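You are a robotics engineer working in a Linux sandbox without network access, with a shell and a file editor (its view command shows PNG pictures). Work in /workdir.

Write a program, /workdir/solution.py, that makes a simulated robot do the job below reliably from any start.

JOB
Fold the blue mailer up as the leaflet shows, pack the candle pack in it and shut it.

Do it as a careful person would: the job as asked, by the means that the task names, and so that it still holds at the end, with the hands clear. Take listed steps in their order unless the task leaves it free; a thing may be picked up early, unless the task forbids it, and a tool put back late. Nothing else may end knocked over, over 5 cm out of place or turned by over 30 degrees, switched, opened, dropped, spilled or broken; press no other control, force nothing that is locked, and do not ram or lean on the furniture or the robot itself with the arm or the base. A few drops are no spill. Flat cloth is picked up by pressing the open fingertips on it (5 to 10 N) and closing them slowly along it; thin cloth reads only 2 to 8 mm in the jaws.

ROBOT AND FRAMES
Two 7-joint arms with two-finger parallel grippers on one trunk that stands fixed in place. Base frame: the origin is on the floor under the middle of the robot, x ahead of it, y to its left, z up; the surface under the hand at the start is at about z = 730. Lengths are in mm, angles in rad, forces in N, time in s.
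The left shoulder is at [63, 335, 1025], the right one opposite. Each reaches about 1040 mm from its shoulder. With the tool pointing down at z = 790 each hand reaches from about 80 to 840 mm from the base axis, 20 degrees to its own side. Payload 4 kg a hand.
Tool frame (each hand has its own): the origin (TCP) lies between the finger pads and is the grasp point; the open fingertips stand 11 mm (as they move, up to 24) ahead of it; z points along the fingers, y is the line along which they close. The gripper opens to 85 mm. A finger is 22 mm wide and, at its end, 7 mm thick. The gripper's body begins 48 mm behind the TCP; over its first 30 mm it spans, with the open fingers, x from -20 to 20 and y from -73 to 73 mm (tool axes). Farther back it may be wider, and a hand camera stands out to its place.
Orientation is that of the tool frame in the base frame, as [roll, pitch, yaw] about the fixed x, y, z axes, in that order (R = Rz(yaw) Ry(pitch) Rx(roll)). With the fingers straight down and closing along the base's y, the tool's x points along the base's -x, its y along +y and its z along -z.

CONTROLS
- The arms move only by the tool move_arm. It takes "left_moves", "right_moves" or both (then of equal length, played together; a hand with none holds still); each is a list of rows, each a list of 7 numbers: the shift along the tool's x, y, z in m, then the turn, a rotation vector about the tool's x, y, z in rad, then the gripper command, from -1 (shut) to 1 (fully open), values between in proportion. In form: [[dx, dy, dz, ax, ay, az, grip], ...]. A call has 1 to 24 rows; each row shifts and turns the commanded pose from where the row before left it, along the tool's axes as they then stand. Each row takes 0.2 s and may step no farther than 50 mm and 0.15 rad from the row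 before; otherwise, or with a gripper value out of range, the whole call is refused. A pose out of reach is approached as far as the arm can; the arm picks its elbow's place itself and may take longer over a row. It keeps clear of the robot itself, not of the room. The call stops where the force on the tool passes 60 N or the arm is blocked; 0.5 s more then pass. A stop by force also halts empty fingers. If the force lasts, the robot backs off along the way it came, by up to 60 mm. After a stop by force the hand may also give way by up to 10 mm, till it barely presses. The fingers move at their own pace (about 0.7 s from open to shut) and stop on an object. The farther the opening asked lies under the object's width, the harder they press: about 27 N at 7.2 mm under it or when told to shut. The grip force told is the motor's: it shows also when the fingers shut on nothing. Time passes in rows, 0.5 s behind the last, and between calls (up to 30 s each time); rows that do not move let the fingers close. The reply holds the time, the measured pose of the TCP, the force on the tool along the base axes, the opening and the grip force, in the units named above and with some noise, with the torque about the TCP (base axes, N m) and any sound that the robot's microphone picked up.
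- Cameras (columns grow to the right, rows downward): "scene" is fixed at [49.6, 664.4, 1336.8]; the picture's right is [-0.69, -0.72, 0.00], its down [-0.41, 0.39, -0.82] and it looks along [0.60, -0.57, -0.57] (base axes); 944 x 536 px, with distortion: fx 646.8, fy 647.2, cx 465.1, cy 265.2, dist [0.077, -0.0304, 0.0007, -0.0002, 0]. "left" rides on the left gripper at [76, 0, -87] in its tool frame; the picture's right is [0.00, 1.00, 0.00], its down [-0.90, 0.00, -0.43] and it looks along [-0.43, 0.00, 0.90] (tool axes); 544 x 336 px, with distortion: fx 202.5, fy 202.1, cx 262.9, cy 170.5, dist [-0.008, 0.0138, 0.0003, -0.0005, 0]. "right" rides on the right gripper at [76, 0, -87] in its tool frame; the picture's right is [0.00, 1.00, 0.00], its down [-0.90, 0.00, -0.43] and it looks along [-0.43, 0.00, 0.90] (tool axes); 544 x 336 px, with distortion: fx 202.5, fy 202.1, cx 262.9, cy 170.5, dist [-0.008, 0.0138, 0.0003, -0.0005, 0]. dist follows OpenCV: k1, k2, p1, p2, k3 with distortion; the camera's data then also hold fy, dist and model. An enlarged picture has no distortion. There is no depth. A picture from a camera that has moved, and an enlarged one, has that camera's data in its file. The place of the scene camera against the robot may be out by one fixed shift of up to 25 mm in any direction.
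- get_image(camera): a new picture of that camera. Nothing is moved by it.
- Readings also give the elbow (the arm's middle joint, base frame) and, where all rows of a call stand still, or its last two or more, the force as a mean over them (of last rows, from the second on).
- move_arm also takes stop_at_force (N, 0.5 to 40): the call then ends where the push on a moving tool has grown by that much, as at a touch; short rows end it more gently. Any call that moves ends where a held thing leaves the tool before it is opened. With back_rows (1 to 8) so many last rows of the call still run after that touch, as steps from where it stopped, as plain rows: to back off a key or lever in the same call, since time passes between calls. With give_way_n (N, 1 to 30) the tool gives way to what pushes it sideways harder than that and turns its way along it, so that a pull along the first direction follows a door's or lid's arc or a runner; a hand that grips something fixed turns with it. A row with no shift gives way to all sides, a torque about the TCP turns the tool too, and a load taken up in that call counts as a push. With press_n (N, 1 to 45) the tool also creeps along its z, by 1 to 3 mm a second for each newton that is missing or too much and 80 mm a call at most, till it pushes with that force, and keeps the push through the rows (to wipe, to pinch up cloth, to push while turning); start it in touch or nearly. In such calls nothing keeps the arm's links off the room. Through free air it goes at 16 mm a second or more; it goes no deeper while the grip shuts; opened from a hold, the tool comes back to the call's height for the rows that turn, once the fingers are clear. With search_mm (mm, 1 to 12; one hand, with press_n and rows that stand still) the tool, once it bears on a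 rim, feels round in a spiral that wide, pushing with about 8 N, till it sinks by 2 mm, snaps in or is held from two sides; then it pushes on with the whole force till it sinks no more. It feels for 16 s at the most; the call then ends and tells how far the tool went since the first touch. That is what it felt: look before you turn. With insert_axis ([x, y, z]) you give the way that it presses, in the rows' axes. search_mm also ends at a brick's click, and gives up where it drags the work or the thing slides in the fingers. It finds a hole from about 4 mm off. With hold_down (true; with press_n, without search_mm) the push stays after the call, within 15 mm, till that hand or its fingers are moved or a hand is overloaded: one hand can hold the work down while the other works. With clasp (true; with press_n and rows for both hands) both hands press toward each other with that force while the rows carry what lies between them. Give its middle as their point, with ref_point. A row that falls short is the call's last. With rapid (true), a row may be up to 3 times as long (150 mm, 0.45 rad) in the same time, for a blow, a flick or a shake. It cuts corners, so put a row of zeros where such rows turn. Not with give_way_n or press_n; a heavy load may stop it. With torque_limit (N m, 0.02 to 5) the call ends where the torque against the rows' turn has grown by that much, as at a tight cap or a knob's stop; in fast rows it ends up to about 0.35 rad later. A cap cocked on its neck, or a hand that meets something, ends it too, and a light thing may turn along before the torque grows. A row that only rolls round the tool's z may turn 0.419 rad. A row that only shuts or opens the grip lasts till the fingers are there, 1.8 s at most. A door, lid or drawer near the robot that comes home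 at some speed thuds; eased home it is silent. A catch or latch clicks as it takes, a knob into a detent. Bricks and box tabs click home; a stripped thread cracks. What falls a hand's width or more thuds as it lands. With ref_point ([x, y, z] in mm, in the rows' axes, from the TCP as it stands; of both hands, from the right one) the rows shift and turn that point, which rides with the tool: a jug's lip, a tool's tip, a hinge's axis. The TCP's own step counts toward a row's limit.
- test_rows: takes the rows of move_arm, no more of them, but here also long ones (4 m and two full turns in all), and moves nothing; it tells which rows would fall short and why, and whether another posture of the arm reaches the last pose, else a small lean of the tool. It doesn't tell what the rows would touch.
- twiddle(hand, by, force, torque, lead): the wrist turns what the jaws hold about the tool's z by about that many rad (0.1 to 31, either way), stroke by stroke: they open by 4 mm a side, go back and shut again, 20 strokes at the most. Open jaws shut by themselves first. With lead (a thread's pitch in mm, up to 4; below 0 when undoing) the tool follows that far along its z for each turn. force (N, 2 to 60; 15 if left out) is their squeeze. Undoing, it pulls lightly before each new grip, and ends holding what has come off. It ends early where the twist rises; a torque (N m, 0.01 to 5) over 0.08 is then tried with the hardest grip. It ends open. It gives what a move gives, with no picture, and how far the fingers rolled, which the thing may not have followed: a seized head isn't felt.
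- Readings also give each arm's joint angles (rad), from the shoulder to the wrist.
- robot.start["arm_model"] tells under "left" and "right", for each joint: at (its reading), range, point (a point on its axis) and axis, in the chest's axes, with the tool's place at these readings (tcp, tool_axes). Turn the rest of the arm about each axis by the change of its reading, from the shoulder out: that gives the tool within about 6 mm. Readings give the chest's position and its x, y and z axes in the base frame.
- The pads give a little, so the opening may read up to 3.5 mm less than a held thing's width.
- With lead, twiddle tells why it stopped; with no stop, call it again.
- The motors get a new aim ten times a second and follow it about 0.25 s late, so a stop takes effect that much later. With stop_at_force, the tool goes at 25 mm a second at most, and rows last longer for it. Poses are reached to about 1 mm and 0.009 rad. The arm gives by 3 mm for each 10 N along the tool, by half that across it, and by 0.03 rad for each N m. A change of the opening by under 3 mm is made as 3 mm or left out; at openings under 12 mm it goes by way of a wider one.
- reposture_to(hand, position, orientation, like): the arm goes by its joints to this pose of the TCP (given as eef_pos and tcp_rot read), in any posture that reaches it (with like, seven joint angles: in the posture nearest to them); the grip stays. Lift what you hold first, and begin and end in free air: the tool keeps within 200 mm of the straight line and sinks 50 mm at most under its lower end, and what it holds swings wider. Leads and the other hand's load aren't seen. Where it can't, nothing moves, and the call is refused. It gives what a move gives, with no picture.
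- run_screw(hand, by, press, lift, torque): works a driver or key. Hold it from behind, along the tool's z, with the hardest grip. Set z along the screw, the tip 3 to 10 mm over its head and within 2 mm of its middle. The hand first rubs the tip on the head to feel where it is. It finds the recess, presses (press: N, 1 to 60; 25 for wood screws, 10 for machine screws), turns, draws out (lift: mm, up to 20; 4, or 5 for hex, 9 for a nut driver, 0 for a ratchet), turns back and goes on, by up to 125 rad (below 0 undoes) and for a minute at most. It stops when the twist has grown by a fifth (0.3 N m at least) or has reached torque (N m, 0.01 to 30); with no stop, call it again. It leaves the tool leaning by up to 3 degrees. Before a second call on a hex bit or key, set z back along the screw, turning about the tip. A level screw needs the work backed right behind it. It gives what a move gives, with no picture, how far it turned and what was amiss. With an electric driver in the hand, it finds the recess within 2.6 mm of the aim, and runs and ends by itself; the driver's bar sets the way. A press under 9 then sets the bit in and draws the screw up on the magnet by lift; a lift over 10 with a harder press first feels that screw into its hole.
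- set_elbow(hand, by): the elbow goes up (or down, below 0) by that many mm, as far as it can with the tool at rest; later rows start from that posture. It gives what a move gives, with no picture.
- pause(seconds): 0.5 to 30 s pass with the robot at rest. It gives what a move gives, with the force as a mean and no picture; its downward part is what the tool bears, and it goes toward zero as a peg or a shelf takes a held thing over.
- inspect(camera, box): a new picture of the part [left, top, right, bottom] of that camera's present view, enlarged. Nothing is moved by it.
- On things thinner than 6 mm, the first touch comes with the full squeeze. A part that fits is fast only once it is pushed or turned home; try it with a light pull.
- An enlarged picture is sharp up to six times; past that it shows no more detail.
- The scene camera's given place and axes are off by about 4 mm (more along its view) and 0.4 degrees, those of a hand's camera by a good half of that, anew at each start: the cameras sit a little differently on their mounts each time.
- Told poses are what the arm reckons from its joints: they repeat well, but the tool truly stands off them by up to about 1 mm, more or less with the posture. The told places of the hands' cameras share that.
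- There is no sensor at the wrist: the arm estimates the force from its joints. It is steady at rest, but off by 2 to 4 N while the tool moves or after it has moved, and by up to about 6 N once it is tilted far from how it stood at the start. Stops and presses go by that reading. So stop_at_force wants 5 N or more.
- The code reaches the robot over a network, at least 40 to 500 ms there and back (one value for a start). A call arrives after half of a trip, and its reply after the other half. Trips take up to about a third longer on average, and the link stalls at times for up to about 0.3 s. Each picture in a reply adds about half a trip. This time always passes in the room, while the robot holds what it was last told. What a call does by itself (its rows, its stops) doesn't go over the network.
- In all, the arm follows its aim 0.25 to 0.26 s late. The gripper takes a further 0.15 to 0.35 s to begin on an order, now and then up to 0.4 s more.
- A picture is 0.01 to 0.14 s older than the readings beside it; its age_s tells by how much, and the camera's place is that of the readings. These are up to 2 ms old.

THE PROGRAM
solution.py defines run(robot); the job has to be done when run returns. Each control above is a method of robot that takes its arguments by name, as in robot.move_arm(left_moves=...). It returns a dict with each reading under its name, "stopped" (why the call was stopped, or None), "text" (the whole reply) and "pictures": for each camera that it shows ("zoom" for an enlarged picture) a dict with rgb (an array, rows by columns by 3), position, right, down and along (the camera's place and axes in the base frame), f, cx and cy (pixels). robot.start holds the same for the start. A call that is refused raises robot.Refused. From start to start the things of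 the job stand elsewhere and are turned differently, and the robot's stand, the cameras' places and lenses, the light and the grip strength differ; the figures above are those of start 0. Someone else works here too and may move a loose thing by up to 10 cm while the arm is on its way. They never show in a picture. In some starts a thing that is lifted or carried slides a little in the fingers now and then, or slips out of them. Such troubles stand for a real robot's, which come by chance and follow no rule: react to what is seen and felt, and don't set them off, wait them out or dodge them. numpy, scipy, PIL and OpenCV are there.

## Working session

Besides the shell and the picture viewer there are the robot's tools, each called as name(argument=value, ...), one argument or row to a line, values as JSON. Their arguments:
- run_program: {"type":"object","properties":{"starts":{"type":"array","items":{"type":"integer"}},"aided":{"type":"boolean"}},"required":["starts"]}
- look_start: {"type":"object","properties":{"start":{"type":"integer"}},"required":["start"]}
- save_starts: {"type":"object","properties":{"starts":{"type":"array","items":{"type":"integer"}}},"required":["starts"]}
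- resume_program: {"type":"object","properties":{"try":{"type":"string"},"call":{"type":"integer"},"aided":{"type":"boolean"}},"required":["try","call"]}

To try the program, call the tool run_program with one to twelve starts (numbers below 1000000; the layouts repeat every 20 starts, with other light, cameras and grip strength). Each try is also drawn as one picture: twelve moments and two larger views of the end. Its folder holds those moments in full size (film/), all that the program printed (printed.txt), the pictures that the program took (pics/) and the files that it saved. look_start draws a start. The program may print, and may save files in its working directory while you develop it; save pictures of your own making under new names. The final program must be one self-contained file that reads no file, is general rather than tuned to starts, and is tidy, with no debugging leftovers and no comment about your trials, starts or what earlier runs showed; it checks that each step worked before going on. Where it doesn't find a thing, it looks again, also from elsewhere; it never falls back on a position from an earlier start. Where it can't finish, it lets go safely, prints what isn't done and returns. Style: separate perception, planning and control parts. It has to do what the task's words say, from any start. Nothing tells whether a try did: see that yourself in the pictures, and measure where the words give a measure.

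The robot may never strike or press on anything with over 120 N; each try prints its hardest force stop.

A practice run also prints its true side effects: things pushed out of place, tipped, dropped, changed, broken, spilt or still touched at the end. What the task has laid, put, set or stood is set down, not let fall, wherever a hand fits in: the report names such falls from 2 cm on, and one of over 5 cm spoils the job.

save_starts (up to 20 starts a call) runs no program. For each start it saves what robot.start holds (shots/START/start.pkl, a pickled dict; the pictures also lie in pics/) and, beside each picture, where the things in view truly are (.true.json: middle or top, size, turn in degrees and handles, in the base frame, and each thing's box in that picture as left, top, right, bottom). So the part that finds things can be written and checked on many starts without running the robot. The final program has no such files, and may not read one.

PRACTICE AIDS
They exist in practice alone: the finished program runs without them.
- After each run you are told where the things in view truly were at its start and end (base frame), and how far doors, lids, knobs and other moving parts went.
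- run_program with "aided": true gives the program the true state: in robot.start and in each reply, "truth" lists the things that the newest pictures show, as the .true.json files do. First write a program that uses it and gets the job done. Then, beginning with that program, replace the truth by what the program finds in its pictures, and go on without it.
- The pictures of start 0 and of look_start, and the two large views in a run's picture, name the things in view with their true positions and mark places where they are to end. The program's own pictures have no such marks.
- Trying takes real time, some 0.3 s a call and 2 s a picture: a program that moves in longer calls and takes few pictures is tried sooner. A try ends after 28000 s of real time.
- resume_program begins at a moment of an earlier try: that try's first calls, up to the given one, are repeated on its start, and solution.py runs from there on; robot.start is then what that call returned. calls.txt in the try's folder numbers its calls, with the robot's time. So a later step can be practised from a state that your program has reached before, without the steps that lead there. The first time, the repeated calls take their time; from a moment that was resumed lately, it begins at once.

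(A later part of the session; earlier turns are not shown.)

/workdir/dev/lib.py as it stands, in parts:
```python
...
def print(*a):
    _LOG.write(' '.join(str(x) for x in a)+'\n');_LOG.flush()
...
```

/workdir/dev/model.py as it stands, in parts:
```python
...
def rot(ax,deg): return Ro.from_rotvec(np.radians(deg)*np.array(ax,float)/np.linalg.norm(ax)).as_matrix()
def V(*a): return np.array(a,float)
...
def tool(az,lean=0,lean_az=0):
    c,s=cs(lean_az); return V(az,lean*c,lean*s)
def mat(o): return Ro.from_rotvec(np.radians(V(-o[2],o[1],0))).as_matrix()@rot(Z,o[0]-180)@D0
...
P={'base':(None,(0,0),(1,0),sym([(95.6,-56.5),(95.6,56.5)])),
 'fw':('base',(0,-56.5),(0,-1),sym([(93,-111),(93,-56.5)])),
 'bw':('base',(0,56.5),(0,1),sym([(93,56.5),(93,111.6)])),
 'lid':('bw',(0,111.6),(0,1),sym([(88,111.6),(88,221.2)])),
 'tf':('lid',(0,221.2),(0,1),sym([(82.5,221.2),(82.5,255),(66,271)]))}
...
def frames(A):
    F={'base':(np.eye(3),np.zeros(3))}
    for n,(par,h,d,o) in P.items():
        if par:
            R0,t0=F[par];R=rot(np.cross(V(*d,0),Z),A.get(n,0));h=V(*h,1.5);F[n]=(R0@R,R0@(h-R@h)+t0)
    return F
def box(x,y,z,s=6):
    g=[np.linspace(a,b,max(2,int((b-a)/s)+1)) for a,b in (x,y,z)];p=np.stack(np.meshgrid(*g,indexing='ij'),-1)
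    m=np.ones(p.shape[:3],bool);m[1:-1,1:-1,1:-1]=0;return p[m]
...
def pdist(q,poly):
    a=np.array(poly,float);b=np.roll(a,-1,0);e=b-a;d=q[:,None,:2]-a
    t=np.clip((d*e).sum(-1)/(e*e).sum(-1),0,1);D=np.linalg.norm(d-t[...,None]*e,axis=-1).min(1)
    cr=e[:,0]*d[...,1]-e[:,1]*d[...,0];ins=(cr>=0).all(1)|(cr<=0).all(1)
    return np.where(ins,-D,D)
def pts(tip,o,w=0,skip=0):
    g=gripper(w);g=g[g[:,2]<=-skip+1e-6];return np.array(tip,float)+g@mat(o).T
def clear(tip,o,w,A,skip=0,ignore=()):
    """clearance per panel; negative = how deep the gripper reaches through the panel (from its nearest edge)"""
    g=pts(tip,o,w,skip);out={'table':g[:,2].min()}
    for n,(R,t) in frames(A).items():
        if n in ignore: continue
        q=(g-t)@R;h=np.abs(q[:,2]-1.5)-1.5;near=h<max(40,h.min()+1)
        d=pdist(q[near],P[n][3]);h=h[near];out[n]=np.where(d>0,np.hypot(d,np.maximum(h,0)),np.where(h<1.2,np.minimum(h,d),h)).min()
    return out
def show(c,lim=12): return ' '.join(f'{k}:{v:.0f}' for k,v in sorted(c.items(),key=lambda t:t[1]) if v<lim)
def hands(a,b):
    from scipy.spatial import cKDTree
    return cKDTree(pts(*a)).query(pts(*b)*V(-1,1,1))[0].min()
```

```bash
cd /workdir && cat dev/dbg.py dev/m1.py dev/mk.sh dev/last.sh dev/model.py
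```

```text
# ================================================================ development only
np.set_printoptions(precision=1, suppress=True, linewidth=160)
import pickle
_LOG = open('log.txt', 'w'); _PK = open('calls.pkl', 'wb')
def log(*a):
    _LOG.write(' '.join(str(x) for x in a) + '\n'); _LOG.flush()
class Spy:
    """wraps the robot: counts calls, logs poses and truth"""
    def __init__(s, robot):
        s._r = robot; s.start = robot.start; s.Refused = robot.Refused; s.n = 0; s.T = {}; s.all = {}; s.job = None; s.tag = ''
        s.sc = robot.start['pictures'].get('scene'); s.last = robot.start; s.note(robot.start)
    def note(s, r):
        out = []
        for t in r.get('truth', []):
            s.all[t['name']] = t
            if ('mailer' in t['name'] or 'candle' in t['name']) and 'inside' not in t['name']:
                k = ''.join(w[0] if t['name'] != 'blue mailer lid' else w for w in t['name'].replace('blue mailer ', '').split())
                if 'now' in t:
                    v = round(t['now'])
                    if s.T.get(k, 0) != v: out.append(f'{k}={v}')
                else:
                    f = s.job.box if s.job and s.job.box else Frame(0, 0, 0)
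                    w = (*t['centre'], t['yaw'], t['tilt']); v = w
                    if s.T.get(k) != v: out.append(f"{k}=({','.join(str(round(x)) for x in f.local(t['centre']))}|{wrap(t['yaw'] - f.yaw):.0f},{t['tilt']:.0f})")
                s.T[k] = v
        return '-> ' + ' '.join(sorted(out)) if out else ''
    def __getattr__(s, name):
        fn = getattr(s._r, name)
        def call(**kw):
            try: r = fn(**kw)
            except s.Refused as e: log('REFUSED', name, e); raise
            s.n += 1
            if name == 'test_rows': return r
            pickle.dump((name, kw, {k: v for k, v in r.items() if k != 'pictures'}), _PK); _PK.flush()
            s.last = r; ms = []; f = s.job.box if s.job and s.job.box else Frame(0, 0, 0); g = lambda v: ','.join('%.0f' % x for x in v)
            for h in HANDS:
                if h + '_moves' in kw or kw.get('hand') == h or name == 'pause':
                    R = Rotation.from_euler('xyz', r[h + '_tcp_rot']).as_matrix(); w = min(max(r[h + '_opening'], 0), 85)
                    m = vec(SIGN[h], 1, 1)
                    ms.append(f"{h[0].upper()}({g(m * f.local(np.array(r[h + '_eef_pos']) + R[:, 2] * tip_ahead(w)))}) F({g(m * (np.array(r[h + '_ft_force']) @ rot(Z, f.yaw)))})" + (f' w{w:.1f}' if w > .4 else '') + ' q[' + g(np.degrees(r[h + '_joint angles'])) + ']')
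            extra = [l[:230] for l in r['text'].split('\n') if not l.startswith(('time', 'left_', 'right_', 'chest', 'left joints', 'right joints'))] if name not in ('get_image', 'inspect') else []
            log(f'[{s.n}] {s.tag or (name if name != "move_arm" else "")} t={r.get("time", "")}', *ms, *extra, s.note(r)); s.tag = ''
            return r
        return call
    def snap(s, at=(0, 0, 40), size=190):
        if s.sc is None: s.sc = s.get_image(camera='scene')['pictures']['scene']
        c = s.sc; d = s.job.box.world(at) - np.array(c['position']); z = d @ c['along']
        u = c['f'] * (d @ c['right']) / z + c['cx']; v = c['f'] * (d @ c['down']) / z + c['cy']; k = c['f'] * size / z
        s.inspect(camera='scene', box=[int(max(0, u - k)), int(max(0, v - k * .6)), int(min(944, u + k)), int(min(536, v + k * .6))])
    def true_frame(s):
        M = {'back wall': (0, 56.5), 'front wall': (0, -56.5), 'left outer wall': (-95.6, 0), 'right outer wall': (95.6, 0)}
        T = {t['name']: t for t in s.last['truth']}; flat = lambda n: abs(s.all.get('blue mailer ' + n, {}).get('now', 99)) < 2
        for n, k in (('left', -1), ('right', 1)):
            if flat(n + ' outer wall'): M.update({n + ' wall top': (k * 151, 0), n + ' inner wall': (k * 157.6, 0)})
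            if flat('front wall'): M[n + ' front ear'] = (k * 92.4, -84.8)
            if flat('back wall'): M.update({n + ' back ear': (k * 92.4, 84.8), n + ' lid wing': (k * 84.6, 164.8), 'lid': (0, 111.6), 'tuck flap': (0, 221.2)})
        b = T.get('blue mailer') or s.all['blue mailer']; A = [(0, 0)]; B = [b['centre'][:2]]
        for n, p in M.items():
            if 'blue mailer ' + n in T: A.append(p); B.append(T['blue mailer ' + n]['pivot'][:2])
        A = np.array(A, float); B = np.array(B, float); a = A - A.mean(0); c = B - B.mean(0)
        th = np.degrees(np.arctan2((a[:, 0] * c[:, 1] - a[:, 1] * c[:, 0]).sum(), (a * c).sum())) if len(A) > 2 else b['yaw']
        return Frame(*(B.mean(0) - rot(Z, th)[:2, :2] @ A.mean(0)), th)


class Job:
    def __init__(s, robot):
        s.robot = robot; robot.job = s; s.box = None; s.arms = Arms(robot); s.look()
    def look(s):
        new = s.robot.true_frame()
        log('   frame', np.array(new), '' if s.box is None else (s.box.local((new.x, new.y, 0))[:2], round(new.yaw - s.box.yaw, 1))); s.box = new
    def go(s, tag='', step=45, **paths):
        s.robot.tag = tag
        opts = {k: paths.pop(k) for k in list(paths) if k not in HANDS}
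        return s.arms.move({h: [w if isinstance(w, Pose) else s.box.pose(h, w) for w in (p if isinstance(p, list) else [p])] for h, p in paths.items()}, step, **opts)
    def roll(s, **az):
        s.robot.tag = 'roll'; s.arms.roll({h: s.box.pose(h, Way(0, 0, 0, a)).turn[0] for h, a in az.items()})
    def snap(s, *a, **k): s.robot.snap(*a, **k)

def pad(edge, z, along, axis):
    """open gripper whose outer pad stands `edge` from the middle, its end at height z"""
    d = edge - 42.4
    return Way(d, along, z + 2.6, 90, 3, 0, OPEN) if axis == 'u' else Way(along, -d, z + 2.6, 180, 3, -90, OPEN)
def lift_path(hinge, length):
    out = [(hinge + length + 7, 14), (hinge + length + 5, 1), (hinge + length + 3, -1), (hinge + length - 4, -1)]
    return out, [(hinge + length * cos_sin(a)[0] - c, length * cos_sin(a)[1] - 1) for a, c in ((10, 7), (20, 6), (30, 5), (45, 3.5), (60, 2))] + [(hinge + 11, length - 8), (hinge + 4, length - 16)]

def aligned(tip, back, side, opening, near):
    t = tool_turn(np.column_stack([side, np.cross(side, back), -back]), near)
    return Way(*tip, t[0], np.hypot(t[1], t[2]), np.degrees(np.arctan2(t[2], t[1])), opening)
def on_ear(wall, ear, opening=0, off=0, g=37):
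    c, s = cos_sin(g); Rw = rot(X, wall); R = Rw @ rot(-Y, ear)
    return aligned(vec(92.4, 56.5, 1.5) + R @ vec(20, 17, off), R @ vec(c, s, 0), R @ vec(-s, c, 0), opening, 90 + wall)
def stage1(j):
    var = int(j.robot.start['left_eef_pos'][0]) != 338
    j.roll(left=90, right=180)
    down, up = lift_path(92.4, 53.1)
    j.go('over', left=pad(155, 50, 77, 'u'), right=Way(30, 25, 40, 180, 38, -40))
    j.go('hold', 15, right=Way(30, 25, -5, 180, 38, -40)); j.look()
    j.go('edge', 20, left=[pad(*p, 77, 'u') for p in down])
    j.go('lift', 8, left=[pad(*p, 77, 'u') for p in up]); j.look()
    j.go('erect', 15, left=on_ear(0, 90, OPEN, 40))
    j.go('pinch', 15, left=[on_ear(0, 90)] * 3)
    j.go('unhold', right=[Way(35, 20, 25, 180, 38, -40), Way(200, -60, 140, 180, 25, 0)])
    goal = Frame(480, 120, -90); start = j.box; n = 4
    ear = lambda a: np.interp(a, (0, 90, 130, 176), (90, 20, -12, -44))
    j.go('half', left=[on_ear(a, ear(a)) for a in range(8, 49, 8)])
    j.go('carry', 20, left=[Frame(*(np.array(start) + (np.array(goal) - start) * k / n)).pose('left', on_ear(48, ear(48))) for k in range(1, n + 1)])
    j.box = goal
    for k, rng in enumerate((range(56, 97, 8), range(104, 137, 8), range(144, 161, 8), (168, 176))):
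        j.go('over', left=[on_ear(a, ear(a)) for a in rng])
        if k != 2: j.snap()
    j.go('back', left=[on_ear(a, e) for a, e in zip(np.linspace(168, 88, 9), np.linspace(-35, 15, 9))])
    j.go('open', left=[on_ear(88, 15, 30)] * 3)
    w = on_ear(88, 15, 30); j.go('away', left=[w._replace(u=w.u + 60, z=w.z + 45), Way(200, -60, 140, 180, 25, 0)]); j.look(); j.snap()
#!/bin/bash
# usage: mk.sh mechanics.py "python statements of run"
cd /workdir; cat src/a_geometry.py src/c_control.py dev/dbg.py "$1" > solution.py
printf '\n\ndef run(robot):\n    j = Job(Spy(robot))\n    %s\n' "$2" >> solution.py; python3 -c "import solution"; rm -f log.txt calls.pkl; date
#!/bin/bash
# usage: last.sh [n runs]
i=0
for d in $(ls -d /workdir/runs/* | tail -${1:-1}); do
echo $d $(date +%T); cat $d/log.txt 2>/dev/null | grep -v "${2:-ZZZZ}"; cat $d/printed.txt | tail -20
python3 - $d $i <<'P'
import sys,glob
from PIL import Image,ImageDraw
d=sys.argv[1];fs=[f for f in sorted(glob.glob(d+'/pics/*.png')) if '/000_' not in f]
if fs:
    fs=fs[-12:];c=2 if len(fs)<=4 else 3;w=1500//c;h=int(w*.6)
    im=Image.new('RGB',(c*w,h*((len(fs)+c-1)//c)))
    for i,f in enumerate(fs):
        a=Image.open(f);k=min(w/a.width,h/a.height);a=a.resize((int(a.width*k),int(a.height*k)),3)
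        ImageDraw.Draw(a).text((4,4),f.split('/')[-1],fill=(255,255,0));im.paste(a,((i%c)*w,(i//c)*h))
    im.save(f'/tmp/last{sys.argv[2]}.jpg',quality=88)
P
i=$((i+1)); done
import numpy as np, cv2
from scipy.spatial.transform import Rotation as Ro
np.set_printoptions(precision=1,suppress=True,linewidth=160)
def rot(ax,deg): return Ro.from_rotvec(np.radians(deg)*np.array(ax,float)/np.linalg.norm(ax)).as_matrix()
def V(*a): return np.array(a,float)
X,Y,Z=np.eye(3)
D0=np.diag([-1.,1,-1])
def cs(a): return np.cos(np.radians(a)),np.sin(np.radians(a))
def ahead(w): return 11+np.sqrt(57.5**2-(w/2-5.7)**2)-44
def tool(az,lean=0,lean_az=0):
    c,s=cs(lean_az); return V(az,lean*c,lean*s)
def mat(o): return Ro.from_rotvec(np.radians(V(-o[2],o[1],0))).as_matrix()@rot(Z,o[0]-180)@D0
def sym(p): return p+[(-x,y) for x,y in p[::-1]]
def symy(p): return p+[(x,-y) for x,y in p[::-1]]
P={'base':(None,(0,0),(1,0),sym([(95.6,-56.5),(95.6,56.5)])),
 'fw':('base',(0,-56.5),(0,-1),sym([(93,-111),(93,-56.5)])),
 'bw':('base',(0,56.5),(0,1),sym([(93,56.5),(93,111.6)])),
 'lid':('bw',(0,111.6),(0,1),sym([(88,111.6),(88,221.2)])),
 'tf':('lid',(0,221.2),(0,1),sym([(82.5,221.2),(82.5,255),(66,271)]))}
for n,k in (('l',-1),('r',1)):
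    m=lambda p,j=1:[(k*x,j*y) for x,y in p]
    ear=[(92.4,59.5),(145.5,59.5),(145.5,95),(121,108),(92.4,110)]
    P[n+'fe']=('fw',(k*92.4,0),(k,0),m(ear,-1));P[n+'be']=('bw',(k*92.4,0),(k,0),m(ear))
    P[n+'ow']=('base',(k*95.6,0),(k,0),m(symy([(95.6,57),(151,57)])))
    P[n+'wt']=(n+'ow',(k*151,0),(k,0),m(symy([(151,53.5),(157.6,53.5)])))
    P[n+'iw']=(n+'wt',(k*157.6,0),(k,0),m(symy([(157.6,53),(211.5,51)])))
    P[n+'lw']=('lid',(k*84.6,0),(k,0),m([(84.6,116),(88,116),(108,126),(125,143),(135,163),(135,201),(88,217),(84.6,217)]))
def frames(A):
    F={'base':(np.eye(3),np.zeros(3))}
    for n,(par,h,d,o) in P.items():
        if par:
            R0,t0=F[par];R=rot(np.cross(V(*d,0),Z),A.get(n,0));h=V(*h,1.5);F[n]=(R0@R,R0@(h-R@h)+t0)
    return F
def box(x,y,z,s=6):
    g=[np.linspace(a,b,max(2,int((b-a)/s)+1)) for a,b in (x,y,z)];p=np.stack(np.meshgrid(*g,indexing='ij'),-1)
    m=np.ones(p.shape[:3],bool);m[1:-1,1:-1,1:-1]=0;return p[m]
from functools import lru_cache
@lru_cache(None)
def gripper(w):
    """points in the tool frame, origin between the fingertips"""
    al=np.arctan2(37.76,43.04)-np.arcsin((w/2-4.7)/57.26);c,s=np.cos(al),np.sin(al);R=np.array([[c,-s],[s,c]])
    P1=V(12.7,61.4)+R@V(37.76,43.04);P2=V(30.6,54.9)+R@V(37.6,43.3);P3=V(30.6,54.9)+R@V(31.5,-3.76);tip=P1[1]+45
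    out=[box((-11,11),(w/2,w/2+7),(tip-37,tip),3),box((-8,8),(w/2+7,w/2+11),(tip-37,tip-7),5)]
    for a,b,hx in ((V(12.7,61.4),P1,19.5),(P1,P2,13.5),(P2,P3,13.5),(P3,V(30.6,54.9),10)):
        for t in np.linspace(0,1,13):
            q=a+(b-a)*t;out.append(np.array([(x,q[0]+5.5*np.cos(u),q[1]+5.5*np.sin(u)) for x in np.linspace(-hx,hx,4) for u in np.arange(0,6.2,1.57)]))
    g=np.vstack(out);g=np.vstack([g,g*V(1,-1,1)])
    cyl=np.array([(r*np.cos(u),r*np.sin(u),z) for z,r in [(z,39) for z in range(-20,56,10)]+[(z,45) for z in range(-150,-20,20)] for u in np.arange(0,6.28,.3)])
    g=np.vstack([g,cyl,box((-25,25),(-40,40),(55,75),10),box((68,102),(-14,14),(14,52),9),box((-58,-35),(-15,15),(8,48),9),box((40,76),(-45,45),(-32,0),10)])
    return g-V(0,0,tip)
def pdist(q,poly):
    a=np.array(poly,float);b=np.roll(a,-1,0);e=b-a;d=q[:,None,:2]-a
    t=np.clip((d*e).sum(-1)/(e*e).sum(-1),0,1);D=np.linalg.norm(d-t[...,None]*e,axis=-1).min(1)
    cr=e[:,0]*d[...,1]-e[:,1]*d[...,0];ins=(cr>=0).all(1)|(cr<=0).all(1)
    return np.where(ins,-D,D)
def pts(tip,o,w=0,skip=0):
    g=gripper(w);g=g[g[:,2]<=-skip+1e-6];return np.array(tip,float)+g@mat(o).T
def clear(tip,o,w,A,skip=0,ignore=()):
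    """clearance per panel; negative = how deep the gripper reaches through the panel (from its nearest edge)"""
    g=pts(tip,o,w,skip);out={'table':g[:,2].min()}
    for n,(R,t) in frames(A).items():
        if n in ignore: continue
        q=(g-t)@R;h=np.abs(q[:,2]-1.5)-1.5;near=h<max(40,h.min()+1)
        d=pdist(q[near],P[n][3]);h=h[near];out[n]=np.where(d>0,np.hypot(d,np.maximum(h,0)),np.where(h<1.2,np.minimum(h,d),h)).min()
    return out
def show(c,lim=12): return ' '.join(f'{k}:{v:.0f}' for k,v in sorted(c.items(),key=lambda t:t[1]) if v<lim)
def hands(a,b):
    from scipy.spatial import cKDTree
    return cKDTree(pts(*a)).query(pts(*b)*V(-1,1,1))[0].min()
```

View /workdir/start0/pics/000_scene.png

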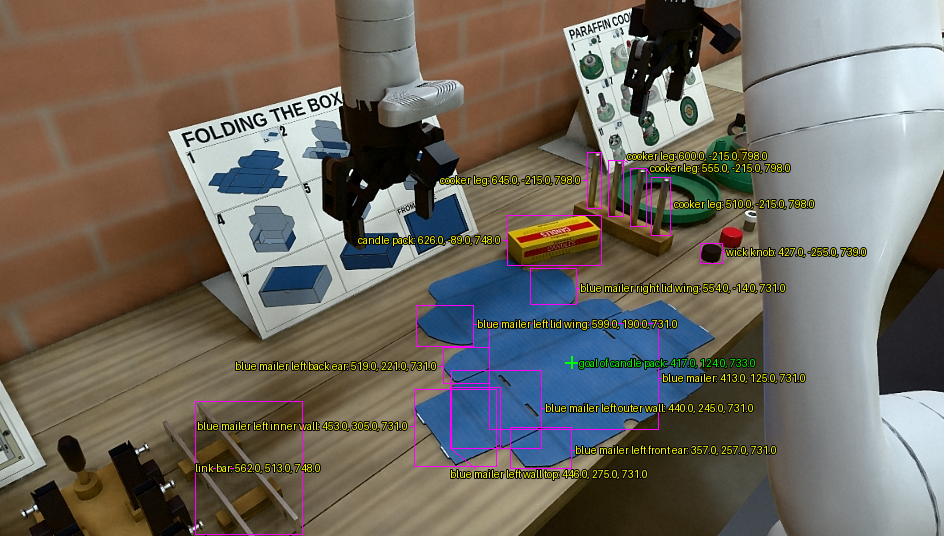

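```bash
cd /workdir && ls runs pics dev; cat runs/015*/log.txt | cut -c1-260 | head -50; cat shots/4/pics/000_scene.true.json 2>/dev/null | head -c 3000 || ls shots/4
```

```text
dev:
dbg.py
e1.py
e2.py
e3.py
e4.py
e5.py
e6.py
e7.py
kin.py
last.sh
lib.py
m1.py
m2.py
mk.sh
model.py

pics:

runs:
002_start0
003_start11
004_start4
005_start4
006_start15
006_start4
006_start5
008_start124
008_start24
008_start4
008_start44
008_start64
008_start84
009_start4
009_start44
009_start84
010_start4
010_start44
010_start84
011_start4
011_start44
011_start84
012_start44
013_start44
014_start44
015_start44
016_start44
016_start84
   frame [478.3 100.1 -65.9] 
[1] roll t=3.8 L(116,-102,277) F(-0,-3,-0) w85.0 q[104,20,95,109,-21,73,-27] R(195,-129,303) F(-1,1,1) w85.0 q[11,19,-23,85,8,77,79] 
[2] over t=6.2 L(112,77,53) F(-2,-3,-1) w85.0 q[44,48,53,107,-53,52,12] R(30,25,40) F(-1,-1,1) q[5,54,-37,105,0,2,92] 
[3] hold t=7.4 R(29,26,8) F(-0,-7,23) q[5,59,-36,105,2,-3,93] -> bm=(0,2,1|-0,0)
   frame [479.6 101.3 -65.8] (array([-0.6,  1.6]), np.float64(0.1))
[4] edge t=9.0 L(102,77,2) F(6,-3,-0) w85.0 q[42,54,48,107,-59,48,15] 
[5] lift t=12.6 L(53,77,40) F(0,-2,-1) w85.0 q[47,52,52,100,-54,54,4] -> lbe=93
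   frame [480.  101.3 -66.1] (array([0.2, 0.3]), np.float64(-0.2))
[6] erect t=14.9 L(52,73,22) F(1,-3,-2) w85.0 q[22,72,41,59,-49,100,-7] -> lbe=89
[7] pinch t=16.7 L(93,73,20) F(2,-5,-2) w2.8 q[20,69,41,63,-46,99,-2] -> lbe=90
[8] unhold t=18.6 R(200,-61,140) F(-1,-1,1) q[-12,44,-38,88,0,58,95] -> bm=(2,0,2|0,0)
[9] half t=21.7 L(104,55,24) F(-2,-2,-0) w3.2 q[15,42,27,127,-93,44,93] -> bm=(0,0,1|0,0) bw=47 fw=1 lbe=52
[10] carry t=23.1 L(90,101,24) F(-1,-2,0) w3.2 q[11,48,28,105,-67,56,87] -> bm=(-16,8,1|-23,0)
[11] over t=26.4 L(110,49,18) F(-4,1,-1) w3.2 q[-24,58,-1,112,-80,55,175] -> bm=(0,-1,2|0,0) bw=96 lbe=16
[12] inspect t= 
[13] over t=29.4 L(111,49,16) F(-2,-1,0) w3.2 q[-56,74,-50,111,-18,18,176] -> bm=(-1,-1,2|-1,0) bw=135 lbe=-15
[14] inspect t= 
[15] over t=31.4 L(108,46,20) F(1,1,5) w7.6 q[-58,74,-55,122,9,-2,176] -> bm=(0,-2,3|-1,2) bw=146 fw=2 lbe=-25 rbe=-17
[16] over t=32.8 L(107,44,21) F(-0,4,12) w12.4 q[-49,68,-42,133,29,-28,168] -> bm=(1,-5,7|-1,3) bw=150 fw=3 lbe=-31 lfe=2 low=3 rbe=-29
[17] inspect t= -> bm=(1,-5,8|-1,4) lfe=3 rbe=-30
[18] back t=37.2 L(111,54,20) F(-1,-1,4) w2.8 q[-54,74,-54,106,1,26,100] -> bm=(8,18,28|9,11) bw=90 lbe=6 lfe=1 lid=1 liw=2 lwt=7
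[19] open t=40.0 L(110,51,18) F(-1,-1,-3) w30.0 q[-54,75,-54,105,1,26,100] -> bm=(7,19,2|10,0) bw=82 fw=1 liw=1 low=1 lwt=1
[20] away t=41.9 L(199,-61,139) F(-1,-2,-2) q[-58,37,-56,113,7,48,92] -> rbe=-14
   frame [499.3 113.1 -80. ] (array([ 6.9, 19.3]), np.float64(10.0))
[21] inspect t= 
{"time_s": 0.0, "things": [{"name": "blue mailer", "centre": [478.0, 100.0, 731.0], "size": [191.0, 113.0, 3.0], "yaw": -66.0, "tilt": 0, "foot_top_z": [730.0, 733.0], "box": [423, 259, 513, 365]}, {"name": "candle pack", "centre": [644.0, -190.0, 748.0], "size": [150.0, 55.0, 36.0], "yaw": -6.0, "tilt": 0, "foot_top_z": [730.0, 766.0], "box": [425, 134, 511, 191]}, {"name": "blue mailer inside", "top": [482.0, 102.0, 733.0], "size": [147.0, 86.0], "yaw": -66.0}, {"name": "cooker leg", "centre": [510.0, -315.0, 798.0], "size": [12.0, 12.0, 125.0], "yaw": -90.0, "tilt": 0, "foot_top_z": [736.0, 861.0], "box": [560, 90, 574, 145]}, {"name": "cooker leg", "centre": [555.0, -315.0, 798.0], "size": [12.0, 12.0, 125.0], "yaw": -90.0, "tilt": 0, "foot_top_z": [736.0, 861.0], "box": [537, 84, 550, 138]}, {"name": "cooker leg", "centre": [600.0, -315.0, 798.0], "size": [12.0, 12.0, 125.0], "yaw": -90.0, "tilt": 0, "foot_top_z": [736.0, 861.0], "box": [516, 78, 526, 132]}, {"name": "cooker leg", "centre": [645.0, -315.0, 798.0], "size": [12.0, 12.0, 125.0], "yaw": -90.0, "tilt": 0, "foot_top_z": [736.0, 861.0], "box": [495, 72, 504, 126]}, {"name": "blue mailer right inner wall", "centre": [554.0, -68.0, 731.0], "handles": [[562.0, -86.0, 731.0]], "moves": "turns", "axis": [-0.91, -0.41, 0.0], "pivot": [543.0, -44.0, 731.0], "now": 0.0, "shut_open": [90.0, 0.0], "box": [446, 210, 511, 236]}, {"name": "blue mailer right wall top", "centre": [541.0, -41.0, 731.0], "moves": "turns", "axis": [-0.91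, -0.41, 0.0], "pivot": [540.0, -38.0, 731.0], "now": 0.0, "shut_open": [90.0, 0.0], "box": [446, 232, 511, 238]}, {"name": "blue mailer right front ear", "centre": [451.0, -41.0, 731.0], "handles": [[462.0, -57.0, 731.0]], "moves": "turns", "axis": [-0.91, -0.41, 0.0], "pivot": [439.0, -19.0, 731.0], "now": -0.0, "shut_open": [90.0, 0.0], "box": [515, 241, 547, 266]}, {"name": "blue mailer right outer wall", "centre": [529.0, -13.0, 731.0], "moves": "turns", "axis": [-0.91, -0.41, 0.0], "pivot": [517.0, 13.0, 731.0], "now": -0.0, "shut_open": [90.0, 0.0], "box": [440, 235, 514, 263]}, {"name": "blue mailer left back ear", "centre": [506.0, 241.0, 731.0], "handles": [[495.0, 257.0, 731.0]], "moves": "turns", "axis": [0.91, 0.41, 0.0], "pivot": [518.0, 219.0, 731.0], "now": 0.0, "shut_open": [90.0, 0.0], "box": [382, 354, 422, 391]}, {"name": "wick knob", "centre": [427.0, -355.0, 739.0], "size": [30.0, 30.0, 19.0], "yaw": 90.0, "tilt": 0, "foot_top_z": [730.0, 749.0], "box": [602, 144, 620, 161]}, {"name": "blue mailer left outer wall", "centre": [428.0, 213.0, 731.0], "moves": "turns", "axis": [0.91, 0.41, 0.0], "pivot": [439.0, 188.0, 731.0], "now": -0.0, "shut_open": [90.0, 0.0], "box": [417, 359, 509, 402]}, {"name": "blue mailer back wall", "centre": [555.0, 134.0, 731.0], "moves": "turns", "axis": [0.41, -0.91, 0.0], "pivot": [530.0, 123.0, 731.0], "now": -0.0, "shut_open": [90.0, 0.0], "box": [383, 258, 440, 358]}, {"name": "blue mailer left wall top", "centre
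```

```bash
cd /workdir && cat dev/kin.py | head -60; cat > /tmp/t1.py <<'E'
import sys; sys.path.insert(0,'/workdir/dev')
from model import *
def touch(p,n,o,w=0):
    M=mat(o); return p+n*(11*abs(n@M[:,0])+(w/2+7)*abs(n@M[:,1]))
def ear(wall,e,side,r,h):
    R=rot(X,wall)@rot(-Y,e); p=V(92.4,56.5,1.5)+R@V(r,h,-1.5); n=R@V(0,0,-1); m=V(1,side,1); return p*m,n*m
for name,sched in {'A':[(-20,180,40,20),(0,180,40,10),(20,180,40,0),(45,190,40,-20),(70,200,35,-40),(90,210,32,-55),(115,220,30,-65),(145,230,30,-70)],
  'B':[(-20,270,40,20),(0,270,40,10),(20,270,40,0),(45,270,40,-20),(70,270,35,-35),(90,270,32,-45),(115,270,30,-55),(145,270,30,-60)],
  'C':[(-20,0,35,10),(0,0,35,10),(20,0,35,0),(45,-10,35,-20),(70,-20,32,-35),(90,-30,30,-45),(115,-30,30,-55),(145,-30,30,-60)]}.items():
  print(name)
  for e,az,l,t in sched:
    o=tool(az,l,t);p,n=ear(78,e,1,40,28);tip=touch(p,n,o)
    print(e,tip,show(clear(tip,o,0,dict(bw=78,fw=78,rbe=e)),20), '| hands %.0f'%hands((tip,o,0),(V(20,0,3),tool(180,32,-15),0)))
print('holder')
for h in [((20,0,3),180,32,-15),((10,0,3),180,30,-20),((10,0,3),270,25,0),((10,10,3),180,30,-30),((10,10,3),225,30,-20),((10,10,3),0,30,-20),((20,15,3),180,35,-25)]:
  for A in (dict(bw=78,fw=78),dict(bw=78,fw=145),dict(bw=78,fw=78,rbe=100,rfe=100),dict(bw=90,fw=90,rbe=90,rfe=90,row=90,rwt=90,riw=90)):
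    print(h,show(clear(h[0],tool(*h[1:]),0,A,ignore=('base',)),20))
E
python3 /tmp/t1.py
```

```text
import pickle,numpy as np
from scipy.spatial.transform import Rotation as Ro
from scipy.optimize import least_squares
_st=pickle.load(open('/workdir/shots/0/start.pkl','rb'))
M=_st['arm_model'];CH=np.array([0,0,1025.])
def fk(h,q,pts=False):
    m=M[h];R=np.eye(3);t=np.zeros(3);P=[]
    for i in range(7):
        p=np.array(m['point'][i]);Ri=Ro.from_rotvec(np.array(m['axis'][i])/np.linalg.norm(m['axis'][i])*(q[i]-m['at'][i])).as_matrix()
        P.append(R@p+t+CH);t=t+R@(p-Ri@p);R=R@Ri
    o=(R@np.array(m['tcp'])+t+CH,R@np.array(m['tool_axes']).T)
    return (*o,np.array(P)) if pts else o
def ik(h,p,R,q0,w=0.3):
    lo,hi=np.array(M[h]['range']).T;q0=np.clip(q0,lo+1e-3,hi-1e-3)
    def f(q):
        a,b=fk(h,q);return np.r_[a-p,200*Ro.from_matrix(b@R.T).as_rotvec(),w*(q-q0)]
    r=least_squares(f,q0,bounds=(lo,hi));return r.x,np.linalg.norm(r.fun[:6])
A
-20 [126.3  85.5  24. ] rbe:-10 table:16 rlw:18 | hands 150
0 [132.4  71.6  26.9] rbe:-15 row:19 table:19 rlw:20 | hands 142
20 [134.2  60.2  29.3] rbe:-13 row:19 | hands 132
45 [130.8  44.6  32.7] rbe:-12 | hands 110
70 [117.8  29.7  35.8] rbe:-12 | hands 66
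90 [106.2  23.2  37.2] rbe:-11 | hands 49
115 [86.3 21.9 37.5] rbe:-5 | hands 48
145 [64.5 33.1 35.1] rbe:-12 bw:18 | hands 29
B
-20 [125.3  88.2  23.4] rbe:-14 rlw:13 table:17 | hands 151
0 [132.4  75.1  26.2] rbe:-15 rlw:6 | hands 152
20 [134.9  62.1  28.9] rbe:-14 rlw:10 | hands 147
45 [130.6  44.4  32.7] rbe:-10 | hands 127
70 [117.2  29.5  35.9] rbe:-8 | hands 95
90 [101.2  23.2  37.2] rbe:-13 | hands 69
115 [84.8 22.6 37.3] rbe:-11 | hands 45
145 [66.2 30.7 35.6] rbe:-8 | hands 28
C
-20 [126.5  85.2  24. ] rbe:-12 rlw:14 table:17 | hands 149
0 [132.4  71.5  26.9] rbe:-15 rlw:19 row:20 | hands 149
20 [134.2  60.2  29.3] rbe:-14 | hands 146
45 [130.3  44.   32.8] rbe:-13 | hands 134
70 [119.2  30.2  35.7] rbe:-12 | hands 107
90 [106.1  23.2  37.2] rbe:-11 | hands 85
115 [86.3 21.9 37.5] rbe:-10 | hands 56
145 [66.2 30.7 35.6] rbe:-8 | hands 31
holder
((20, 0, 3), 180, 32, -15) table:-4 fw:3 rfe:18
((20, 0, 3), 180, 32, -15) fw:-9 table:-4
((20, 0, 3), 180, 32, -15) table:-4 fw:3 rfe:4 rbe:12
((20, 0, 3), 180, 32, -15) fw:-7 table:-4 riw:4 rwt:4 lid:7 rfe:8 rlw:8 row:9 rbe:18 bw:18
((10, 0, 3), 180, 30, -20) table:-3 fw:1
((10, 0, 3), 180, 30, -20) fw:-7 table:-3
((10, 0, 3), 180, 30, -20) table:-3 fw:1 rfe:15
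((10, 0, 3), 180, 30, -20) fw:-7 table:-3 lid:10 riw:16 rwt:17
((10, 0, 3), 270, 25, 0) table:0 lid:18
((10, 0, 3), 270, 25, 0) fw:-1 table:0 rfe:17 lid:18
((10, 0, 3), 270, 25, 0) rfe:-1 rbe:-1 table:0 lid:18
((10, 0, 3), 270, 25, 0) lid:-43 riw:-6 rlw:-5 row:-3 rwt:-2 table:0 rbe:5 rfe:5 tf:11
((10, 10, 3), 180, 30, -30) table:-4 fw:2
((10, 10, 3), 180, 30, -30) fw:-8 table:-4
((10, 10, 3), 180, 30, -30) table:-4 fw:2 rfe:17
((10, 10, 3), 180, 30, -30) fw:-8 table:-4 lid:8 riw:18 rwt:19
((10, 10, 3), 225, 30, -20) table:-2 fw:11 rfe:17
((10, 10, 3), 225, 30, -20) fw:-5 table:-2 rfe:17
((10, 10, 3), 225, 30, -20) rfe:-10 table:-2 fw:11
((10, 10, 3), 225, 30, -20) riw:-12 row:-9 rfe:-7 rwt:-3 table:-2 fw:-1 lid:10 rlw:13
((10, 10, 3), 0, 30, -20) table:-3 fw:7 lid:17
((10, 10, 3), 0, 30, -20) fw:-6 table:-3 lid:17
((10, 10, 3), 0, 30, -20) table:-3 fw:7 rfe:14 lid:17
((10, 10, 3), 0, 30, -20) lid:-40 table:-3 fw:0 bw:14 riw:16 rwt:17 rlw:17
((20, 15, 3), 180, 35, -25) table:-4 fw:2 rfe:18 lid:19 rlw:19
((20, 15, 3), 180, 35, -25) fw:-10 table:-4 lid:19 rlw:19
((20, 15, 3), 180, 35, -25) table:-4 rfe:-1 fw:2 rbe:9 lid:19 rlw:19
((20, 15, 3), 180, 35, -25) fw:-8 table:-4 riw:2 lid:2 rwt:3 rlw:3 rfe:6 row:6 bw:14 rbe:17
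```

```bash
cd /workdir
cat >> dev/model.py <<'E'
def contact(tip,o,w,A,n,side=-1):
    """least gap of the gripper over panel n (side -1 = outer face) and where (flat coords)"""
    R,t=frames(A)[n];q=(pts(tip,o,w)-t)@R;ins=pdist(q,P[n][3])<0.5
    if not ins.any(): return 99,V(0,0)
    h=np.where(ins,side*(q[:,2]-1.5)-1.5,999);i=h.argmin();return h[i],q[i,:2]
E
cat > /tmp/t1.py <<'E'
import sys; sys.path.insert(0,'/workdir/dev')
from model import *
def touch(p,n,o,w=0):
    M=mat(o); return p+n*(11*abs(n@M[:,0])+(w/2+7)*abs(n@M[:,1]))
def ear(wall,e,side,r,h):
    R=rot(X,wall)@rot(-Y,e); p=V(92.4,56.5,1.5)+R@V(r,h,-1.5); n=R@V(0,0,-1); m=V(1,side,1); return p*m,n*m
hold=(V(55,-56.5,33),tool(180,25,0),3)
for name,sched in {'A':[(-20,180,40,35),(0,180,40,20),(20,180,40,5),(45,180,38,-10),(70,180,32,-20),(90,180,28,-30),(115,180,28,-45),(145,180,28,-55)],
  'B':[(-20,270,40,30),(0,270,40,15),(20,270,40,0),(45,270,38,-10),(70,270,32,-20),(90,270,28,-30),(115,270,28,-45),(145,270,28,-55)],
  'C':[(-20,0,35,25),(0,0,35,15),(20,0,35,5),(45,0,35,-10),(70,0,30,-20),(90,0,28,-30),(115,0,28,-45),(145,0,28,-55)]}.items():
  print(name)
  for e,az,l,t in sched:
    o=tool(az,l,t);p,n=ear(80,e,1,38,22);tip=touch(p,n,o);A=dict(bw=80,fw=90,rbe=e)
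    g,at=contact(tip,o,0,A,'rbe')
    print(e,tip,'gap %.0f'%g,at,show(clear(tip,o,0,A,ignore=('rbe',)),20), '| hands %.0f'%hands((tip,o,0),hold))
print('front')
for az in (180,270,0):
  for e in (-20,20,60,90,120,145):
    o=tool(az,15,e/2-45+0*e);p,n=ear(90,e,-1,38,22);tip=touch(p,n,o);A=dict(bw=80,fw=90,rbe=100,rfe=e)
    g,at=contact(tip,o,0,A,'rfe')
    print(az,e,tip,'gap %.0f'%g,at,show(clear(tip,o,0,A,ignore=('rfe',)),20), '| hands %.0f'%hands((tip,o,0),hold))
E
python3 /tmp/t1.py
```

```text
A
-20 [124.2  83.8  19. ] gap -3 [138.2  82.2] table:11 rlw:20 | hands 198
0 [130.4  69.   21.6] gap -3 [129.1  89.4] rlw:13 table:13 row:14 rwt:19 | hands 182
20 [132.1  58.5  23.5] gap -2 [133.2  87.6] row:14 table:16 rlw:17 rwt:17 | hands 165
45 [129.   43.4  26.1] gap 0 [129.9  83.1] row:16 table:19 | hands 137
70 [118.1  29.7  28.6] gap 0 [134.6  81.4] rlw:14 row:19 | hands 100
90 [104.3  22.9  29.8] gap -0 [138.1  80. ] rlw:16 | hands 70
115 [87.7 21.2 30.1] gap 0 [130.2  85.4]  | hands 42
145 [67.7 29.8 28.6] gap 0 [136.   85.1] fw:20 base:20 | hands 17
B
-20 [123.3  86.1  18.6] gap -0 [145.8  93.7] table:11 rlw:18 | hands 206
0 [130.4  73.   20.9] gap 0 [125.6  82.8] rlw:4 table:15 row:16 | hands 197
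20 [133.   60.7  23.1] gap 0 [129.3  81. ] rlw:8 row:16 table:19 rwt:19 | hands 184
45 [129.1  43.5  26.1] gap 0 [134.4  79.6] row:18 | hands 163
70 [116.2  29.   28.7] gap 0 [138.7  78. ]  | hands 131
90 [100.8  22.9  29.8] gap -1 [141.7  85.4]  | hands 106
115 [85.9 22.  29.9] gap 0 [125.   86.1]  | hands 88
145 [68.2 29.2 28.7] gap 0 [130.5  86.2] base:20 | hands 76
C
-20 [124.3  83.5  19.1] gap -5 [145.3  93.8] table:12 rlw:16 | hands 204
0 [130.4  69.2  21.6] gap -4 [128.1  88.5] rlw:13 row:14 table:14 rwt:19 | hands 197
20 [132.2  58.6  23.5] gap -2 [132.3  87.4] row:14 rlw:17 table:17 rwt:17 | hands 187
45 [129.   43.5  26.1] gap 0 [129.6  82.7] row:16 table:19 | hands 168
70 [118.2  29.7  28.6] gap 0 [134.4  81.1] rlw:12 row:19 | hands 137
90 [104.3  22.9  29.8] gap -0 [138.1  80. ] rlw:16 | hands 112
115 [87.7 21.2 30.1] gap 0 [130.2  85.4]  | hands 86
145 [67.7 29.8 28.6] gap 0 [136.   85.1] fw:20 base:20 | hands 61
front
180 -20 [124.1 -80.6  23.5] gap -2 [135.8 -86.4]  | hands 59
180 20 [132.  -54.3  23.5] gap -1 [127.9 -88.6] row:18 rwt:20 | hands 69
180 60 [123.6 -30.6  23.5] gap 0 [131.1 -81.7] row:17 | hands 66
180 90 [104.5 -18.5  23.5] gap -0 [137.4 -81.3] row:18 | hands 49
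180 120 [ 85.6 -16.5  23.5] gap -0 [129.7 -81.7] rbe:13 row:17 base:17 | hands 36
180 145 [ 68.8 -23.9  23.5] gap 0 [135.2 -81.9] rbe:16 fw:16 base:17 | hands 24
270 -20 [123.3 -82.8  23.5] gap -0 [133.4 -79.8]  | hands 105
270 20 [132.9 -56.6  23.5] gap 0 [127.8 -81.6] row:19 | hands 115
270 60 [122.4 -30.   23.5] gap -0 [132.4 -88.5] row:18 | hands 109
270 90 [100.7 -18.5  23.5] gap -2 [138.4 -88.1] rbe:17 row:19 | hands 92
270 120 [ 84.4 -17.2  23.5] gap -0 [128.4 -88.5] rbe:13 base:18 row:19 | hands 80
270 145 [ 69.4 -23.1  23.5] gap -0 [129.6 -81.4] rbe:14 base:18 fw:18 | hands 69
0 -20 [124.1 -80.6  23.5] gap -2 [135.8 -86.4]  | hands 100
0 20 [132.  -54.3  23.5] gap -1 [127.9 -88.6] row:18 rwt:20 | hands 113
0 60 [123.6 -30.6  23.5] gap 0 [131.1 -81.7] row:17 | hands 110
0 90 [104.5 -18.5  23.5] gap -0 [137.4 -81.3] row:18 | hands 93
0 120 [ 85.6 -16.5  23.5] gap -0 [129.7 -81.7] rbe:13 row:17 base:17 | hands 75
0 145 [ 68.8 -23.9  23.5] gap 0 [135.2 -81.9] rbe:16 fw:16 base:17 | hands 57
```

```bash
cd /workdir && cat > /tmp/t2.py <<'E'
import json,glob,numpy as np
for s in range(20):
    T={}
    for f in glob.glob(f'shots/{s}/pics/*.true.json'):
        for t in json.load(open(f))['things']: T.setdefault(t['name'],{})[tuple(t.get('centre',t.get('top')))]=t
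    m=list(T['blue mailer'].values())[0];p=list(T['candle pack'].values())[0] if 'candle pack' in T else None
    leg=sorted(T.get('cooker leg',{}));bar=sorted(T.get('link bar',{}),key=lambda c:c[1])
    oth=[(n,c[:2]) for n in T for c in T[n] if not any(k in n for k in('mailer','candle','cooker leg','link bar'))]
    near=sorted(oth,key=lambda o:np.hypot(o[1][0]-m['centre'][0],o[1][1]-m['centre'][1]))[:2]
    print(s,m['centre'][:2],m['yaw'],'pack',p and (p['centre'][:2],p['yaw']),'leg',leg[:1] and leg[0][:2],'bar',bar[:1] and bar[0][:2],near)
E
python3 /tmp/t2.py | sed 's/\.0//g'
```

```text
0 [413, 125] -102 pack ([626, -89], 69) leg (510, -215) bar (562, 513) [('wick knob', (427, -255))]
1 [354, 77] -82 pack ([544, -182], 122) leg (410, -315) bar [] []
2 [374, -99] -76 pack ([567, -274], 18) leg (460, -365) bar [] []
3 [426, 18] 6 pack ([496, -152], 175) leg (460, -315) bar [] []
4 [478, 100] -66 pack ([644, -190], -6) leg (510, -315) bar [] [('wick knob', (427, -355))]
5 [389, 23] -71 pack ([582, -223], 134) leg (460, -365) bar (512, 363) []
6 [347, 83] -77 pack ([575, -123], -137) leg (460, -265) bar [] []
7 [472, 178] -68 pack ([704, -28], -110) leg (560, -165) bar (612, 563) [('slat clip', (522, 653))]
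8 [402, 126] -71 pack ([462, -118], 15) leg (460, -215) bar (512, 513) [('wick knob', (377, -255)), ('slat clip', (482, 603))]
9 [481, 173] -90 pack ([617, -75], -94) leg (510, -215) bar [] [('wick knob', (427, -255)), ('filler cap', (427, -320))]
10 [415, 37] -75 pack ([632, -229], -41) leg (510, -365) bar [] [('wick knob', (427, -405))]
11 [432, 143] -58 pack ([549, -100], -3) leg (510, -215) bar [] []
12 [456, 127] -124 pack ([452, -130], 8) leg (510, -215) bar [] [('wick knob', (427, -255))]
13 [381, 143] -96 pack ([489, -170], 20) leg (460, -265) bar (512, 463) [('slat clip', (422, 553)), ('slat clip', (482, 553))]
14 [345, 44] -81 pack ([592, -238], -79) leg (410, -365) bar [] [('slat clip', (372, 453)), ('slat clip', (432, 453))]
15 [474, 124] -74 pack ([671, -127], 112) leg (560, -265) bar [] [('wick knob', (477, -305))]
16 [391, 165] -96 pack ([569, -129], 64) leg (460, -265) bar (512, 463) [('slat clip', (422, 553)), ('slat clip', (482, 553))]
17 [427, 119] -90 pack ([581, -192], 155) leg (460, -315) bar [] [('wick knob', (377, -355)), ('filler cap', (377, -420))]
18 [355, 127] -79 pack ([512, -118], -110) leg (410, -265) bar (462, 503) [('slat clip', (372, 553)), ('slat clip', (432, 553))]
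19 [505, 204] 8 pack ([581, -12], 10) leg (510, -215) bar (562, 513) [('slat clip', (532, 603)), ('slat clip', (472, 603))]
```

```bash
cd /workdir && cat > /tmp/t3.py <<'E'
import json,glob,sys,pickle; sys.path.insert(0,'dev')
from model import *
L={}
for s in range(20):
    T={}
    for f in glob.glob(f'shots/{s}/pics/*.true.json'):
        for t in json.load(open(f))['things']: T.setdefault(t['name'],{})[tuple(t.get('centre',t.get('top')))]=t
    m=list(T['blue mailer'].values())[0];p=list(T['candle pack'].values())[0];leg=sorted(T['cooker leg'])[0]
    L[s]=((*m['centre'][:2],m['yaw']),(*p['centre'][:2],p['yaw']),leg[:2])
pickle.dump(L,open('dev/layouts.pkl','wb'))
rects=[(215,-57,57),(238,-14,14),(160,-111,105)]
def gap(f,pk):
    q=(pk-V(f[0],f[1],0))@rot(Z,f[2]);g=1e9
    for u,a,b in rects:
        g=min(g,np.hypot(np.maximum(abs(q[:,0])-u,0),np.maximum(np.maximum(a-q[:,1],q[:,1]-b),0)).min())
    return g
for s,(m,p,leg) in L.items():
    pk=box((-75,75),(-27.5,27.5),(0,0),5)@rot(Z,p[2]).T+V(p[0],p[1],0);best=[]
    for x in range(400,521,10):
      for y in range(int(m[1])-100,int(m[1])+161,10):
        for yaw in range(-110,-69,5):
            if x>m[0]+140: continue
            c=((x-490)/40)**2+((y-m[1])/50)**2+((y-60)/100)**2+((yaw+90)/10)**2
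            best.append((c,x,y,yaw))
    for c,*f in sorted(best):
        if gap(f,pk)>=15: break
    print(s,V(*m),'->',f,'c %.1f'%c,'rel leg',V(*f[:2])-leg)
E
python3 /tmp/t3.py
```

```text
0 [ 413.  125. -102.] -> [490, 115, -90] c 0.3 rel leg [-20. 330.]
1 [354.  77. -82.] -> [470, 127, -90] c 1.7 rel leg [ 60. 442.]
2 [374. -99. -76.] -> [470, -29, -95] c 3.3 rel leg [ 10. 336.]
3 [426.  18.   6.] -> [500, 128, -85] c 5.6 rel leg [ 40. 443.]
4 [478. 100. -66.] -> [490, 90, -90] c 0.1 rel leg [-20. 405.]
5 [389.  23. -71.] -> [470, 53, -95] c 0.9 rel leg [ 10. 418.]
6 [347.  83. -77.] -> [470, 93, -95] c 0.6 rel leg [ 10. 358.]
7 [472. 178. -68.] -> [490, 158, -90] c 1.1 rel leg [-70. 323.]
8 [402. 126. -71.] -> [470, 166, -95] c 2.3 rel leg [ 10. 381.]
9 [481. 173. -90.] -> [470, 153, -90] c 1.3 rel leg [-40. 368.]
10 [415.  37. -75.] -> [490, 37, -90] c 0.1 rel leg [-20. 402.]
11 [432. 143. -58.] -> [460, 173, -95] c 2.4 rel leg [-50. 388.]
12 [ 456.  127. -124.] -> [480, 157, -90] c 1.4 rel leg [-30. 372.]
13 [381. 143. -96.] -> [490, 123, -90] c 0.6 rel leg [ 30. 388.]
14 [345.  44. -81.] -> [480, 54, -90] c 0.1 rel leg [ 70. 419.]
15 [474. 124. -74.] -> [490, 114, -90] c 0.3 rel leg [-70. 379.]
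16 [391. 165. -96.] -> [490, 145, -90] c 0.9 rel leg [ 30. 410.]
17 [427. 119. -90.] -> [490, 109, -90] c 0.3 rel leg [ 30. 424.]
18 [355. 127. -79.] -> [440, 147, -95] c 2.7 rel leg [ 30. 412.]
19 [505. 204.   8.] -> [460, 204, -100] c 3.6 rel leg [-50. 419.]
```

```bash
cd /workdir && cat /tmp/rect.py | head -50; ls shots/0 shots/0/pics
```

```text
import json,numpy as np,cv2,sys
from PIL import Image
def proj(cam,P):
    d=P-np.array(cam['position']);x=d@np.array(cam['right']);y=d@np.array(cam['down']);z=d@np.array(cam['along'])
    x=x/z;y=y/z
    if 'dist' in cam:
        k1,k2,p1,p2,k3=cam['dist'];r2=x*x+y*y;f=1+k1*r2+k2*r2*r2
        x,y=x*f+2*p1*x*y+p2*(r2+2*x*x),y*f+p1*(r2+2*y*y)+2*p2*x*y
    return np.stack([cam['f']*x+cam['cx'],cam.get('fy',cam['f'])*y+cam['cy']],-1)
def rect(path,c,yaw,z=733,s=3,box=(-230,230,-130,290)):
    cam=json.load(open(path+'.json'));im=np.array(Image.open(path+'.png').convert('RGB'))
    X,Y=np.meshgrid(np.arange(box[0],box[1],1/s),np.arange(box[3],box[2],-1/s))
    a=np.radians(yaw);P=np.stack([c[0]+X*np.cos(a)-Y*np.sin(a),c[1]+X*np.sin(a)+Y*np.cos(a),X*0+z],-1)
    uv=proj(cam,P).astype(np.float32)
    o=cv2.remap(im,uv[...,0],uv[...,1],cv2.INTER_CUBIC)
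    for x in range(-200,201,50):
        cv2.line(o,(int((x-box[0])*s),0),(int((x-box[0])*s),15),(255,255,0));cv2.putText(o,str(x),(int((x-box[0])*s),30),0,.5,(255,255,0))
    for y in range(-100,281,50):
        cv2.line(o,(0,int((box[3]-y)*s)),(15,int((box[3]-y)*s)),(255,255,0));cv2.putText(o,str(y),(18,int((box[3]-y)*s)),0,.5,(255,255,0))
    return o
if __name__=='__main__':
    Image.fromarray(rect('runs/003_start11/pics/004_zoom',(432,143),-58)).save('/tmp/r1.png')
    Image.fromarray(rect('runs/003_start11/pics/013_left',(432,143),-58)).save('/tmp/r2.png')
shots/0:
pics
start.pkl

shots/0/pics:
000_left.json
000_left.png
000_left.true.json
000_right.json
000_right.png
000_right.true.json
000_scene.json
000_scene.png
000_scene.true.json
```

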